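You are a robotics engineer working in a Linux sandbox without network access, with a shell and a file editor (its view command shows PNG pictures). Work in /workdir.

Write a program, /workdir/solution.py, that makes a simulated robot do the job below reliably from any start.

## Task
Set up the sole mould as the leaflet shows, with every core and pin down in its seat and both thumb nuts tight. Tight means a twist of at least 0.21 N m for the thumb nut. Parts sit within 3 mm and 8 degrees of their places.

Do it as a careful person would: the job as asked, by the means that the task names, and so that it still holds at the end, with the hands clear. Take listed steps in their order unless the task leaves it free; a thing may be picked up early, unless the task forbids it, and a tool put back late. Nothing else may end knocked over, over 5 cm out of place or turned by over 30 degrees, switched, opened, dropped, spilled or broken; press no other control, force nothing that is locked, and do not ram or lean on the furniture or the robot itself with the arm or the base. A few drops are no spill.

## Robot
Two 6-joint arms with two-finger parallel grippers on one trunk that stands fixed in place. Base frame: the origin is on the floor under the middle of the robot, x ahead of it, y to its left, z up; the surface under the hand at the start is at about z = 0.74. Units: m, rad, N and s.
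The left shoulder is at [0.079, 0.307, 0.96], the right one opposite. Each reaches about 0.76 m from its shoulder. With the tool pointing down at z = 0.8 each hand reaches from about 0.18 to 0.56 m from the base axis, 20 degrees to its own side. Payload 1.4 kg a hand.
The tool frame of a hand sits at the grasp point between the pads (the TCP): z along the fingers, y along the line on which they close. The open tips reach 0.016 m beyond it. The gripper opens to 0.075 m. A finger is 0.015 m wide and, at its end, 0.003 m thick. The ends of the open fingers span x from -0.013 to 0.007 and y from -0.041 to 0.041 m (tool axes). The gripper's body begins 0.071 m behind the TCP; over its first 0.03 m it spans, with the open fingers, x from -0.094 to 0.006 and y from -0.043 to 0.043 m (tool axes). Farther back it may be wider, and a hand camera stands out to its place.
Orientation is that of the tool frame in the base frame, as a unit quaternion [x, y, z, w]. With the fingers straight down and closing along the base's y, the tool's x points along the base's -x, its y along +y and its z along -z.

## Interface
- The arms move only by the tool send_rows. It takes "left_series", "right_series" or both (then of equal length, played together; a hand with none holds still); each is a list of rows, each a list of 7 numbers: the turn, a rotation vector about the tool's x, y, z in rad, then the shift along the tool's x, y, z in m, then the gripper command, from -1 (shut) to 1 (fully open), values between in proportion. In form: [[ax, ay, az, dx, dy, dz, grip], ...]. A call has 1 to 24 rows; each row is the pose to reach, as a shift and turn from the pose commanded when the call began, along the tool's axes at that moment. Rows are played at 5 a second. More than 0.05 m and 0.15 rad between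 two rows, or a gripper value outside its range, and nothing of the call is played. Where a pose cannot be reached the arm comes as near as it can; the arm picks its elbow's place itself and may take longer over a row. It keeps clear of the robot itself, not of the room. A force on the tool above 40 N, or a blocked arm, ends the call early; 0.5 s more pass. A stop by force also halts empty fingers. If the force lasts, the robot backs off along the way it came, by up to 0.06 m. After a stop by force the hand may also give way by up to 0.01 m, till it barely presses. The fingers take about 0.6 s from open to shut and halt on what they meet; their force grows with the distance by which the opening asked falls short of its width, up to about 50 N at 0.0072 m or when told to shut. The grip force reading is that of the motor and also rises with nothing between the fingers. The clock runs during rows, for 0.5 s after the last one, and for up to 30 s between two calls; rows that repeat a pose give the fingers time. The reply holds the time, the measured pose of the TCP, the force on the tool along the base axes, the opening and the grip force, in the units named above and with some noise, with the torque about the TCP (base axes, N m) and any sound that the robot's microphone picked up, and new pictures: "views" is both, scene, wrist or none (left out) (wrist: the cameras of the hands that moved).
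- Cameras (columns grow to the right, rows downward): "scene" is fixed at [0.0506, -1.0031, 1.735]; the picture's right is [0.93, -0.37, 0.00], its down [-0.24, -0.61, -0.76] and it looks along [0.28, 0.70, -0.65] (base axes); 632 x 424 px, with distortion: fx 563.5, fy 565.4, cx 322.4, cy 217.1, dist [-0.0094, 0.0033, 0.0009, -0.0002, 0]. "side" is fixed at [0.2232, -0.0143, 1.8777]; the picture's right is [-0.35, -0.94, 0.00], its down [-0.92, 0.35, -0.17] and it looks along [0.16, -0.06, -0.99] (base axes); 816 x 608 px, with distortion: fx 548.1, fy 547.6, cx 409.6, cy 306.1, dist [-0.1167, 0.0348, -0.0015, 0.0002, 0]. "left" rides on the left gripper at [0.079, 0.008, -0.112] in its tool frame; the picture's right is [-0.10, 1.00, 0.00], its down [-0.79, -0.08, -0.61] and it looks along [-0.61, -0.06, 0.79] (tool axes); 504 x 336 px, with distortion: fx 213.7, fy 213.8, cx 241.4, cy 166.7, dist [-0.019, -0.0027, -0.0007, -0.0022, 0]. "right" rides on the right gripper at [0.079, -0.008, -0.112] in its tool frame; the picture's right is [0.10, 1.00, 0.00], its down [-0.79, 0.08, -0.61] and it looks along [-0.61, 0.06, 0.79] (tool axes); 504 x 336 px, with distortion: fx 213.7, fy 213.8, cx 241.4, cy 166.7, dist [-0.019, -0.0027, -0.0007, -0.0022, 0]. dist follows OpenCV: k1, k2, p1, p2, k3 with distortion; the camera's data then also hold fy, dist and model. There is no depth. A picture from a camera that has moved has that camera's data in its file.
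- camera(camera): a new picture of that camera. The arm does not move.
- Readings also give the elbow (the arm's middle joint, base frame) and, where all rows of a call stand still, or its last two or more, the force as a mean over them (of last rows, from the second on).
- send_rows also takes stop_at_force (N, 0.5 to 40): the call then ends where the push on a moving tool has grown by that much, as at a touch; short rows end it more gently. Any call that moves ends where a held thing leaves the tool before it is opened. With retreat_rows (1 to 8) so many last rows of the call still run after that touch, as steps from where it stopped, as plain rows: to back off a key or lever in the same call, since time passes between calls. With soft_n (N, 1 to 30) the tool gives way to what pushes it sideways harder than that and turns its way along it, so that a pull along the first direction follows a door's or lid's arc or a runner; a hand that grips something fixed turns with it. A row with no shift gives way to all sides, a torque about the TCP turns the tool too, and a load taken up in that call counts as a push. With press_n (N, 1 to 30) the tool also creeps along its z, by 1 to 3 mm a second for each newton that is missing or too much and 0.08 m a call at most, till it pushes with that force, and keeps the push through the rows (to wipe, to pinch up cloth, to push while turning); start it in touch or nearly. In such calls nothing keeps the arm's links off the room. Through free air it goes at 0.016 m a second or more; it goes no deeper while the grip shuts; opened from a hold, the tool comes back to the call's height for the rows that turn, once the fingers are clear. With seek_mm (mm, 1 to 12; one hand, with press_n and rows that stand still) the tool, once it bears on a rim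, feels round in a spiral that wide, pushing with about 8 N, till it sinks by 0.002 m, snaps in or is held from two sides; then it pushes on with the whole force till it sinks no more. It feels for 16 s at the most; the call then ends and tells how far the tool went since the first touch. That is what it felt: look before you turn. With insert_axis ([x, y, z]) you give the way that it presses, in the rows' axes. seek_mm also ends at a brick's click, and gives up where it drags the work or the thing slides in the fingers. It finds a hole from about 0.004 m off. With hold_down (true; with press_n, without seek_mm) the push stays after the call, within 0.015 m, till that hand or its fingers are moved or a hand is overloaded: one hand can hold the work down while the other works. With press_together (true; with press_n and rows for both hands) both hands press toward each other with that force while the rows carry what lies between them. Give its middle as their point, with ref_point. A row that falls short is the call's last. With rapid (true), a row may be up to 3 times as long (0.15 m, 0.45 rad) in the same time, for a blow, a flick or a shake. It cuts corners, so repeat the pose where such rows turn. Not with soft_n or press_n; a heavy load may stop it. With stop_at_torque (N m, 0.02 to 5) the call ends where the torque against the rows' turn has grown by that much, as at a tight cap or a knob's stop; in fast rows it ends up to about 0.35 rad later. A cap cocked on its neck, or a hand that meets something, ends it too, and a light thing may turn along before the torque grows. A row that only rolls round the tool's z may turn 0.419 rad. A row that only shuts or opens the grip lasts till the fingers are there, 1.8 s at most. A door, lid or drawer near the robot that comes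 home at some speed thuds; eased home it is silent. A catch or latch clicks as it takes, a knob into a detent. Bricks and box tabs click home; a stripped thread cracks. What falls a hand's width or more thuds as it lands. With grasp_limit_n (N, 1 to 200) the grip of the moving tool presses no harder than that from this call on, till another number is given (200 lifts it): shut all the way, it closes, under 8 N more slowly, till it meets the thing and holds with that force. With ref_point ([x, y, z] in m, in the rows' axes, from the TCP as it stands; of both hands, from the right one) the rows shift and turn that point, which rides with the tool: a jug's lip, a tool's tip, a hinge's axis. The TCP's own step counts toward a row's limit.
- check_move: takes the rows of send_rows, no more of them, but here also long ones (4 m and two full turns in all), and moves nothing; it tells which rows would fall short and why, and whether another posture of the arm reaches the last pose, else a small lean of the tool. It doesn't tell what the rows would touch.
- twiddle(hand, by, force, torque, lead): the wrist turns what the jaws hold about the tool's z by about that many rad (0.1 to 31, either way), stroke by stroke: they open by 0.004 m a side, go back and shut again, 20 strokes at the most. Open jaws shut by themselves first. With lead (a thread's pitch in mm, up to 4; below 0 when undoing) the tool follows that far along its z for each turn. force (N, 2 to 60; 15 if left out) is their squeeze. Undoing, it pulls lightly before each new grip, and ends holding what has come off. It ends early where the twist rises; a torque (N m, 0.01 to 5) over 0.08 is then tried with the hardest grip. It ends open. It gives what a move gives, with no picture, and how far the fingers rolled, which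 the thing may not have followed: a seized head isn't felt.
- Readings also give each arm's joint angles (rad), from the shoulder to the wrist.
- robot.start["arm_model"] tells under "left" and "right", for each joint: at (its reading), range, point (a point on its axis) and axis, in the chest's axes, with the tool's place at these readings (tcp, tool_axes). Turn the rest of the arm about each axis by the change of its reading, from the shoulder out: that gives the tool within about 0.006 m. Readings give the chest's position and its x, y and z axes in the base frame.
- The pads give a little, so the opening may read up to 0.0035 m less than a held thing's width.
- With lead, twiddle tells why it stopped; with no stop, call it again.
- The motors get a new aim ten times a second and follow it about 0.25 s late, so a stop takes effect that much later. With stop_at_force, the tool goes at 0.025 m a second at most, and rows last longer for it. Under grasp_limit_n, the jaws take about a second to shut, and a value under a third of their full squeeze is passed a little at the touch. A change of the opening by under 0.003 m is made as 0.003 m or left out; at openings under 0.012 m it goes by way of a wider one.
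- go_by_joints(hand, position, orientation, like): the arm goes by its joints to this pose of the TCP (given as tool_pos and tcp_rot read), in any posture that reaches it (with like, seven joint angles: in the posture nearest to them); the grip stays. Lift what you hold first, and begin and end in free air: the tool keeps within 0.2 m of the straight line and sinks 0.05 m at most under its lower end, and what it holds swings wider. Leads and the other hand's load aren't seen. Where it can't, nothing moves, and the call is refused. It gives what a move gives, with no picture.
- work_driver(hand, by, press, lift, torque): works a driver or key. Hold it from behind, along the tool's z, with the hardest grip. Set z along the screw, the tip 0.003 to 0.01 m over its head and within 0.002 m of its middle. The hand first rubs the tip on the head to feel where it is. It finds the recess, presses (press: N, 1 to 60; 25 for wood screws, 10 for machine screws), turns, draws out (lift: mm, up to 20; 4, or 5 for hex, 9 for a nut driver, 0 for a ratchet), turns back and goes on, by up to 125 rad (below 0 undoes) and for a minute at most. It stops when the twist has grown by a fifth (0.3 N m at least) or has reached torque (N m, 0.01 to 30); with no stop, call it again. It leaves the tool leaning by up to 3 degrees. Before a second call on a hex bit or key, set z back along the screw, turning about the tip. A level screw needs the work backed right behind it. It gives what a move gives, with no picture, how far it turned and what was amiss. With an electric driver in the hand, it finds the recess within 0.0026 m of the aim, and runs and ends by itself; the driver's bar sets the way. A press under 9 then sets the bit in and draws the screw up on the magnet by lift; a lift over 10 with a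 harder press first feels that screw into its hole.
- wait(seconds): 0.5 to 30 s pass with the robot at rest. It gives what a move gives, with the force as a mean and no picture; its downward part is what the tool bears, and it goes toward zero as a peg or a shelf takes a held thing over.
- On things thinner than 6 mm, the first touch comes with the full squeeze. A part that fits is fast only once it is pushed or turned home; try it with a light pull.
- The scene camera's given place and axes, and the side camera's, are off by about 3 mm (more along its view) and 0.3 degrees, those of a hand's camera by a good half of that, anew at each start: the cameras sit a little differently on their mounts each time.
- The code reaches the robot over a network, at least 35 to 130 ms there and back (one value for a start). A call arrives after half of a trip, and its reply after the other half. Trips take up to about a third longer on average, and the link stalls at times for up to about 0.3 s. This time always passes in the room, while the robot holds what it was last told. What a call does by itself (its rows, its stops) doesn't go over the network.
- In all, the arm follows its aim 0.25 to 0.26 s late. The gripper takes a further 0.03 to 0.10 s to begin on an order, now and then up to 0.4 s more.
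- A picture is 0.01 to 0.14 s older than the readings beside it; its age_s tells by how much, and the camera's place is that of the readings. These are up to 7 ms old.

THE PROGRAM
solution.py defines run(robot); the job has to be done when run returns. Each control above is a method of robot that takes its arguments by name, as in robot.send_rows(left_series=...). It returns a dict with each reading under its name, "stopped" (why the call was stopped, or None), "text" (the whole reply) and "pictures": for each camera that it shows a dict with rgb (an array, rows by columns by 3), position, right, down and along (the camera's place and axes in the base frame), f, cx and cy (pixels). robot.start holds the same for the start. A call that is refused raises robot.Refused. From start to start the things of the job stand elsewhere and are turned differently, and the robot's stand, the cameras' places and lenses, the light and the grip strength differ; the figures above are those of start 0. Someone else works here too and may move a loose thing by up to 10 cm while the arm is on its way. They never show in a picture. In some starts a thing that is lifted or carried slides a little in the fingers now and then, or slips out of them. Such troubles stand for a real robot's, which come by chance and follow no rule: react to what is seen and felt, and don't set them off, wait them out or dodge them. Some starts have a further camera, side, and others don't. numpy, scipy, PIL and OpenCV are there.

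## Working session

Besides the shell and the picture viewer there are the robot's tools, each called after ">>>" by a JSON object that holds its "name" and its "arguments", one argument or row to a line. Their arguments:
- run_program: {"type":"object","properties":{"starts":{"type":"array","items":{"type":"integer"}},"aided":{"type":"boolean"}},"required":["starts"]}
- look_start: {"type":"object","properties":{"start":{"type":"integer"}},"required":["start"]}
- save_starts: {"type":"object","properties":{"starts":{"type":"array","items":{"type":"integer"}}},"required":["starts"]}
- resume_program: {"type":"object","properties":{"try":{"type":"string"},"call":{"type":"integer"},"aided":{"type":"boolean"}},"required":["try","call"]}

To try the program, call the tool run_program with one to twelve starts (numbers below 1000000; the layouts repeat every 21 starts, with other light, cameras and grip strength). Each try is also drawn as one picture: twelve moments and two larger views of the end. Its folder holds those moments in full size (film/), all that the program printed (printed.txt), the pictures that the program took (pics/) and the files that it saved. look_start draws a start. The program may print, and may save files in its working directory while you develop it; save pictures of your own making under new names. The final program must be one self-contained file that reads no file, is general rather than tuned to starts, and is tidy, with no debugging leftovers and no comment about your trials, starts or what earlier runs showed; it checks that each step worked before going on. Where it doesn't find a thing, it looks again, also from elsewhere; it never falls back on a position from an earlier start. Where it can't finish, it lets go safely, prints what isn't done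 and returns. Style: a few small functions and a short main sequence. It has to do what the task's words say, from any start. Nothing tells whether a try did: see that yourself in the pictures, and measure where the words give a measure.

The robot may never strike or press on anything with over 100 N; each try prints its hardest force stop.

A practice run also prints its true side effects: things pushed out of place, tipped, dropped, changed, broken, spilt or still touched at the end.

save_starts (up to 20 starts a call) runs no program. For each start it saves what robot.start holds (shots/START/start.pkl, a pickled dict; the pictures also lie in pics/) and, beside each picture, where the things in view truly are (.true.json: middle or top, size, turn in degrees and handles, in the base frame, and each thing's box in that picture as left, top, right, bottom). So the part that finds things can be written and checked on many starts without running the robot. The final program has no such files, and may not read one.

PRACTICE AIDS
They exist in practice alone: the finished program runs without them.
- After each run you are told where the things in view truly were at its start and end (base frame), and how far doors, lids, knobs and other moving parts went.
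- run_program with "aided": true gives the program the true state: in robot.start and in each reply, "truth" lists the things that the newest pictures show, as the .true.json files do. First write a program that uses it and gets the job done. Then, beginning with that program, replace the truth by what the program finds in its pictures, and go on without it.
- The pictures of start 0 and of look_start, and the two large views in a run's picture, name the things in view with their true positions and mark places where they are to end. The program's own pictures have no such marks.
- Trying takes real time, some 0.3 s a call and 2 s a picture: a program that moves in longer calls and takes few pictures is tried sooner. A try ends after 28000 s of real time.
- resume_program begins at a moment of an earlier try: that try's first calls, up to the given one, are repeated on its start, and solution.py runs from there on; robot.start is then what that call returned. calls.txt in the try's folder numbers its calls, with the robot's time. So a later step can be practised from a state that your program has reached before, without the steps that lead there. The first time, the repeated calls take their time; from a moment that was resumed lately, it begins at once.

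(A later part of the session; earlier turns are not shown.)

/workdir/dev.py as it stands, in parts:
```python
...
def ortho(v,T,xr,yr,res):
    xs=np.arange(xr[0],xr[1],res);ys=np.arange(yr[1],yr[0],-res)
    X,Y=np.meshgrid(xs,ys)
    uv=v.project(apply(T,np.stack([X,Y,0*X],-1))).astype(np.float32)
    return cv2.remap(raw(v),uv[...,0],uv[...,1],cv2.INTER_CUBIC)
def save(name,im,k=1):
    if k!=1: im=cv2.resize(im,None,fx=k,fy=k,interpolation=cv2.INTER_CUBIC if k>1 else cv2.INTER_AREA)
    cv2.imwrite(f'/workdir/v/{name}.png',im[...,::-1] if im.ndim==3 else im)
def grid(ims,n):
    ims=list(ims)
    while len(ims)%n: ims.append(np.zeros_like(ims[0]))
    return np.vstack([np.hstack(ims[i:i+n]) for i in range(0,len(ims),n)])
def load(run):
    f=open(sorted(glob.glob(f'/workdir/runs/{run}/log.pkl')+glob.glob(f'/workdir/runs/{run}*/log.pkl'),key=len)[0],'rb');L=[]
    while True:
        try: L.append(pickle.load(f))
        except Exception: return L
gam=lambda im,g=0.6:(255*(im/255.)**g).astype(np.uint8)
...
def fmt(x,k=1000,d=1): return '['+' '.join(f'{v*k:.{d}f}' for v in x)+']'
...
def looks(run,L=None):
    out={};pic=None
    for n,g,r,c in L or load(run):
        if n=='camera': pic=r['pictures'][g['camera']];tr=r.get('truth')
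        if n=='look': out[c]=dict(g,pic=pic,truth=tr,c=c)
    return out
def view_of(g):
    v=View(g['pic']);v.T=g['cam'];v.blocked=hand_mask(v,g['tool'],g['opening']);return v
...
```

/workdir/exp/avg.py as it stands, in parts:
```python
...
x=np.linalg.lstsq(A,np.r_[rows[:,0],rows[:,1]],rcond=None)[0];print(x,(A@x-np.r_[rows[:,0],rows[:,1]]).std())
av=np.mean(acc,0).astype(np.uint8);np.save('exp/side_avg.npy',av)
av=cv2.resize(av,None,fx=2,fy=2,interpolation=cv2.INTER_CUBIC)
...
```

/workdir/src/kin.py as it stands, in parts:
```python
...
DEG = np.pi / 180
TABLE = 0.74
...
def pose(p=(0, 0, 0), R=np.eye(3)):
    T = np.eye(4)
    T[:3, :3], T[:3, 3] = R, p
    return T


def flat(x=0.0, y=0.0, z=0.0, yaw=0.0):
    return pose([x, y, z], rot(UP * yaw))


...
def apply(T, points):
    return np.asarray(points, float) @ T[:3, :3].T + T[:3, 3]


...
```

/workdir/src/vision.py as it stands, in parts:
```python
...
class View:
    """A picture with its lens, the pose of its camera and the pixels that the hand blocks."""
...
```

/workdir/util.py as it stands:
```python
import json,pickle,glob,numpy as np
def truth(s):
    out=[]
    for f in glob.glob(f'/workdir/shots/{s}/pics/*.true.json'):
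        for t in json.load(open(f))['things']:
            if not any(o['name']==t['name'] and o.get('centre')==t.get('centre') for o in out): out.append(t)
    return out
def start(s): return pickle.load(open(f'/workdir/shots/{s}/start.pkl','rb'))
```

```bash
cd /workdir; cat >> dev.py <<'E'
KEY=lambda n:next(k for k in ['heel','left toe','right toe','stamp','strap','bush','left ring','right ring','nut','rack','plate',''] if k in n.replace('mould ',''))
MID={'heel':(0,-0.0005,.0105),'left toe':(0,0,.0095),'right toe':(0,0,.0095),'stamp':(0,0,.0145),'strap':(0,0,.015),'bush':(0,0,.014),'left ring':(0,-0.0018,.009),'right ring':(0,-0.0018,.009),'nut':(0,0,.0075),'rack':(0,0,0.01)}
def true_of(g,name,T=None):
    T=g['things'][name] if T is None else T;p=apply(T,MID[KEY(name)]);C=[o for o in g['truth'] or [] if KEY(o['name'])==KEY(name) and 'centre' in o]
    if C:
        o=min(C,key=lambda o:np.linalg.norm(o['centre']-p));return o,np.array(o['centre'])-p
    return None,None
def heldstory(run,L=None,a=0,b=10**9):
    last=None;LK=looks(run,L)
    for c,g in LK.items():
        if g['held'] and a<=c<=b:
            o,d=true_of(g,g['held']);T=g['things'][g['held']]
            if g['held']!=last: print();print(g['held'],end=': ');prev=None
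            last=g['held']
            if o is None: print(c,'none',end=' | ');continue
            cur=np.r_[d*1000,(o['tilt']-np.arccos(min(1,T[2,2]))/DEG)/1.5]
            if prev is None or np.abs(cur-prev).max()>1.3: print(c,fmt(d),f"t{o['tilt']:.0f}/{np.arccos(min(1,T[2,2]))/DEG:.0f}",end=' | ');prev=cur
    print()
E
python3 - <<'E'
exec(open('dev.py').read())
for r in ['009_start4','009_start6','009_start12']:
    print(r);heldstory(r)
E
```

```text
009_start4

left size stamp: 43 [-0.9 -4.3 0.3] t0/0 | 46 [1.4 -5.3 -2.5] t0/0 | 64 [2.0 -3.6 -0.2] t3/2 | 66 [1.1 -5.0 -3.0] t1/1 | 
right size stamp: 85 [-1.3 -5.0 -0.3] t1/0 | 88 [1.3 -4.6 -2.6] t1/0 | 
left strap pin of the left sole: 137 [-1.1 -4.5 -0.5] t0/0 | 140 [1.6 -5.6 -2.6] t0/0 | 
right strap pin of the left sole: 196 [-1.5 -3.5 0.3] t1/0 | 199 [1.3 -4.8 -2.4] t0/0 | 
left strap pin of the right sole: 238 [-0.7 -4.1 -0.1] t1/1 | 241 [0.6 -4.7 -2.2] t1/1 | 249 [-1.4 -5.4 -7.1] t4/5 | 251 [0.4 -4.8 -2.8] t2/2 | 257 [1.5 -5.0 -0.4] t2/2 | 259 [0.4 -5.5 -2.2] t2/2 | 270 [3.3 -4.5 -0.1] t2/2 | 272 [0.4 -5.2 -2.5] t3/3 | 
right strap pin of the right sole: 288 [0.7 -4.5 3.0] t1/0 | 291 [0.6 -4.8 0.5] t1/1 | 
sprue bush: 338 [1.1 -4.5 -0.3] t1/1 | 341 [2.3 -3.4 -3.5] t1/1 | 
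left ring: 391 [2.4 -5.8 -1.2] t0/0 | 394 [-0.0 -4.0 -0.7] t1/1 | 400 [0.2 -5.3 -0.9] t1/2 | 423 [-0.9 -5.2 0.8] t1/1 | 
right ring: 446 [-1.4 -6.6 -0.4] t1/0 | 450 [0.1 -3.4 -1.6] t0/1 | 
left thumb nut: 492 [2.6 -10.5 0.1] t1/1 | 495 [0.1 -3.2 -4.8] t1/0 | 
right thumb nut: 541 [1.3 -8.4 -0.6] t1/1 | 544 [-1.5 -2.5 -1.1] t1/2 | 
009_start6

left size stamp: 50 [-4.7 2.0 0.5] t0/0 | 53 [-5.9 2.3 -2.3] t0/1 | 
right size stamp: 89 [-5.0 2.7 -0.0] t1/1 | 92 [-5.3 2.7 -3.1] t1/0 | 
left strap pin of the right sole: 278 [-5.6 2.9 0.3] t1/1 | 281 [-6.1 2.4 -2.3] t1/0 | 
right strap pin of the right sole: 321 [-5.1 3.4 -0.3] t1/1 | 324 [-5.7 3.2 -2.6] t0/0 | 
sprue bush: 375 [-5.1 4.5 -0.2] t1/1 | 378 [-6.4 3.1 -2.3] t0/0 | 
left ring: 427 [-8.2 1.7 -0.5] t1/1 | 431 [-7.5 2.8 -1.9] t3/3 | 437 [-7.8 3.5 -0.5] t1/1 | 
right ring: 471 [-6.0 1.2 0.4] t0/0 | 474 [-7.1 2.3 -1.2] t0/0 | 
left thumb nut: 518 [-10.9 0.6 -0.1] t1/1 | 521 [-8.5 2.4 -1.8] t0/0 | 529 [-9.9 1.3 -1.2] t0/0 | 540 [-8.6 2.7 -1.8] t0/0 | 
right thumb nut: 586 [-10.9 -0.2 0.2] t1/1 | 589 [-6.8 3.3 -1.4] t1/1 | 607 [-6.9 3.8 -0.0] t1/1 | 
009_start12

right size stamp: 98 [-0.2 1.9 -0.5] t0/0 | 101 [-1.6 2.2 -2.1] t1/1 | 
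left strap pin of the left sole: 139 [0.3 2.4 0.0] t1/0 | 142 [-2.9 3.3 -3.0] t1/0 | 
right strap pin of the left sole: 185 [0.2 2.4 -0.0] t1/0 | 188 [-1.7 3.7 -3.1] t1/1 | 
left strap pin of the right sole: 241 [-0.1 2.1 -0.3] t0/0 | 244 [-1.9 3.4 -2.0] t1/1 | 
right strap pin of the right sole: 304 [0.8 2.2 0.1] t1/0 | 307 [-2.0 3.7 -2.3] t1/1 | 321 [-1.3 3.5 -3.7] t1/1 | 325 [-2.2 3.3 -2.1] t3/2 | 341 [-2.1 2.8 -3.5] t1/2 | 355 [-1.8 3.1 -2.8] t2/1 | 
sprue bush: 483 [-0.0 3.1 0.2] t0/0 | 486 [-2.5 2.2 -1.7] t1/1 | 
left ring: 520 [-4.2 0.9 -0.4] t1/1 | 523 [-3.6 2.5 -1.1] t1/1 | 554 [-4.2 3.5 0.4] t3/3 | 
right ring: 571 [-1.0 2.5 -0.4] t1/1 | 574 [-1.8 3.1 -2.0] t1/1 | 
left thumb nut: 613 [-8.1 -1.2 -0.2] t1/1 | 616 [-4.6 2.2 -3.5] t1/1 | 
right thumb nut: 664 [-8.9 -1.0 0.6] t0/0 | 667 [-4.2 4.8 -1.3] t1/1 | 698 [-3.9 6.2 -1.1] t2/2 | 
```

```bash
cd /workdir; python3 - <<'E'
exec(open('dev.py').read())
ims=[]
for key in ['stamp','strap','bush','nut']:
    got=[]
    for r in ['009_start4','009_start6','009_start12']:
        last=None
        for c,g in looks(r).items():
            if g['held'] and key in g['held'] and g['tool'][2,3]>0.79 and (g['held'],g['tool'][2,3]>0.84)!=last and (g['tool'][2,3]>0.84 or g['held']!=(last or [0])[0]):
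                last=(g['held'],g['tool'][2,3]>0.84);T=g['things'][g['held']];v=view_of(g);d=v.T[:3,3]-T[:3,3];up=T[:3,2];x=np.cross(up,d);x/=np.linalg.norm(x)
                v.rgb=np.float32(g['pic']['rgb'])
                im=gam(ortho(v,pose(T[:3,3],np.c_[x,up,np.cross(x,up)]),(-0.02,0.02),(-0.012,0.042),0.000125),0.6)[:432,:320].copy();im[16::40,::4]=255,0,0;im[::4,::40]=255,0,0
                el=np.arcsin(d@up/np.linalg.norm(d))/DEG;cv2.putText(im,f'{el:.0f}',(3,16),0,0.6,(255,255,0),2);got.append((el,im))
    got.sort(key=lambda o:o[0]);got=[o[1] for o in got][:6];ims+=got+[got[0]*0]*(6-len(got))
save('a',grid(ims,6))
a=np.load('exp/side_avg.npy');print(a.shape)
ims=[]
for s in range(0,21):
    st=start(s)
    if 'side' in st['pictures']:
        v=View(st['pictures']['side']);im=ortho(v,flat(0.579,-0.05,TABLE,-np.pi/2),(-0.5,0.55),(-0.3,0.42),0.002)[:360,:525].copy();im[10::50,::4]=255,0,0;im[::4,::50]=255,0,0;ims.append(im)
print(len(ims));save('b',grid(ims[:9],3))
E
```

```text
(600, 640, 3)
21
```

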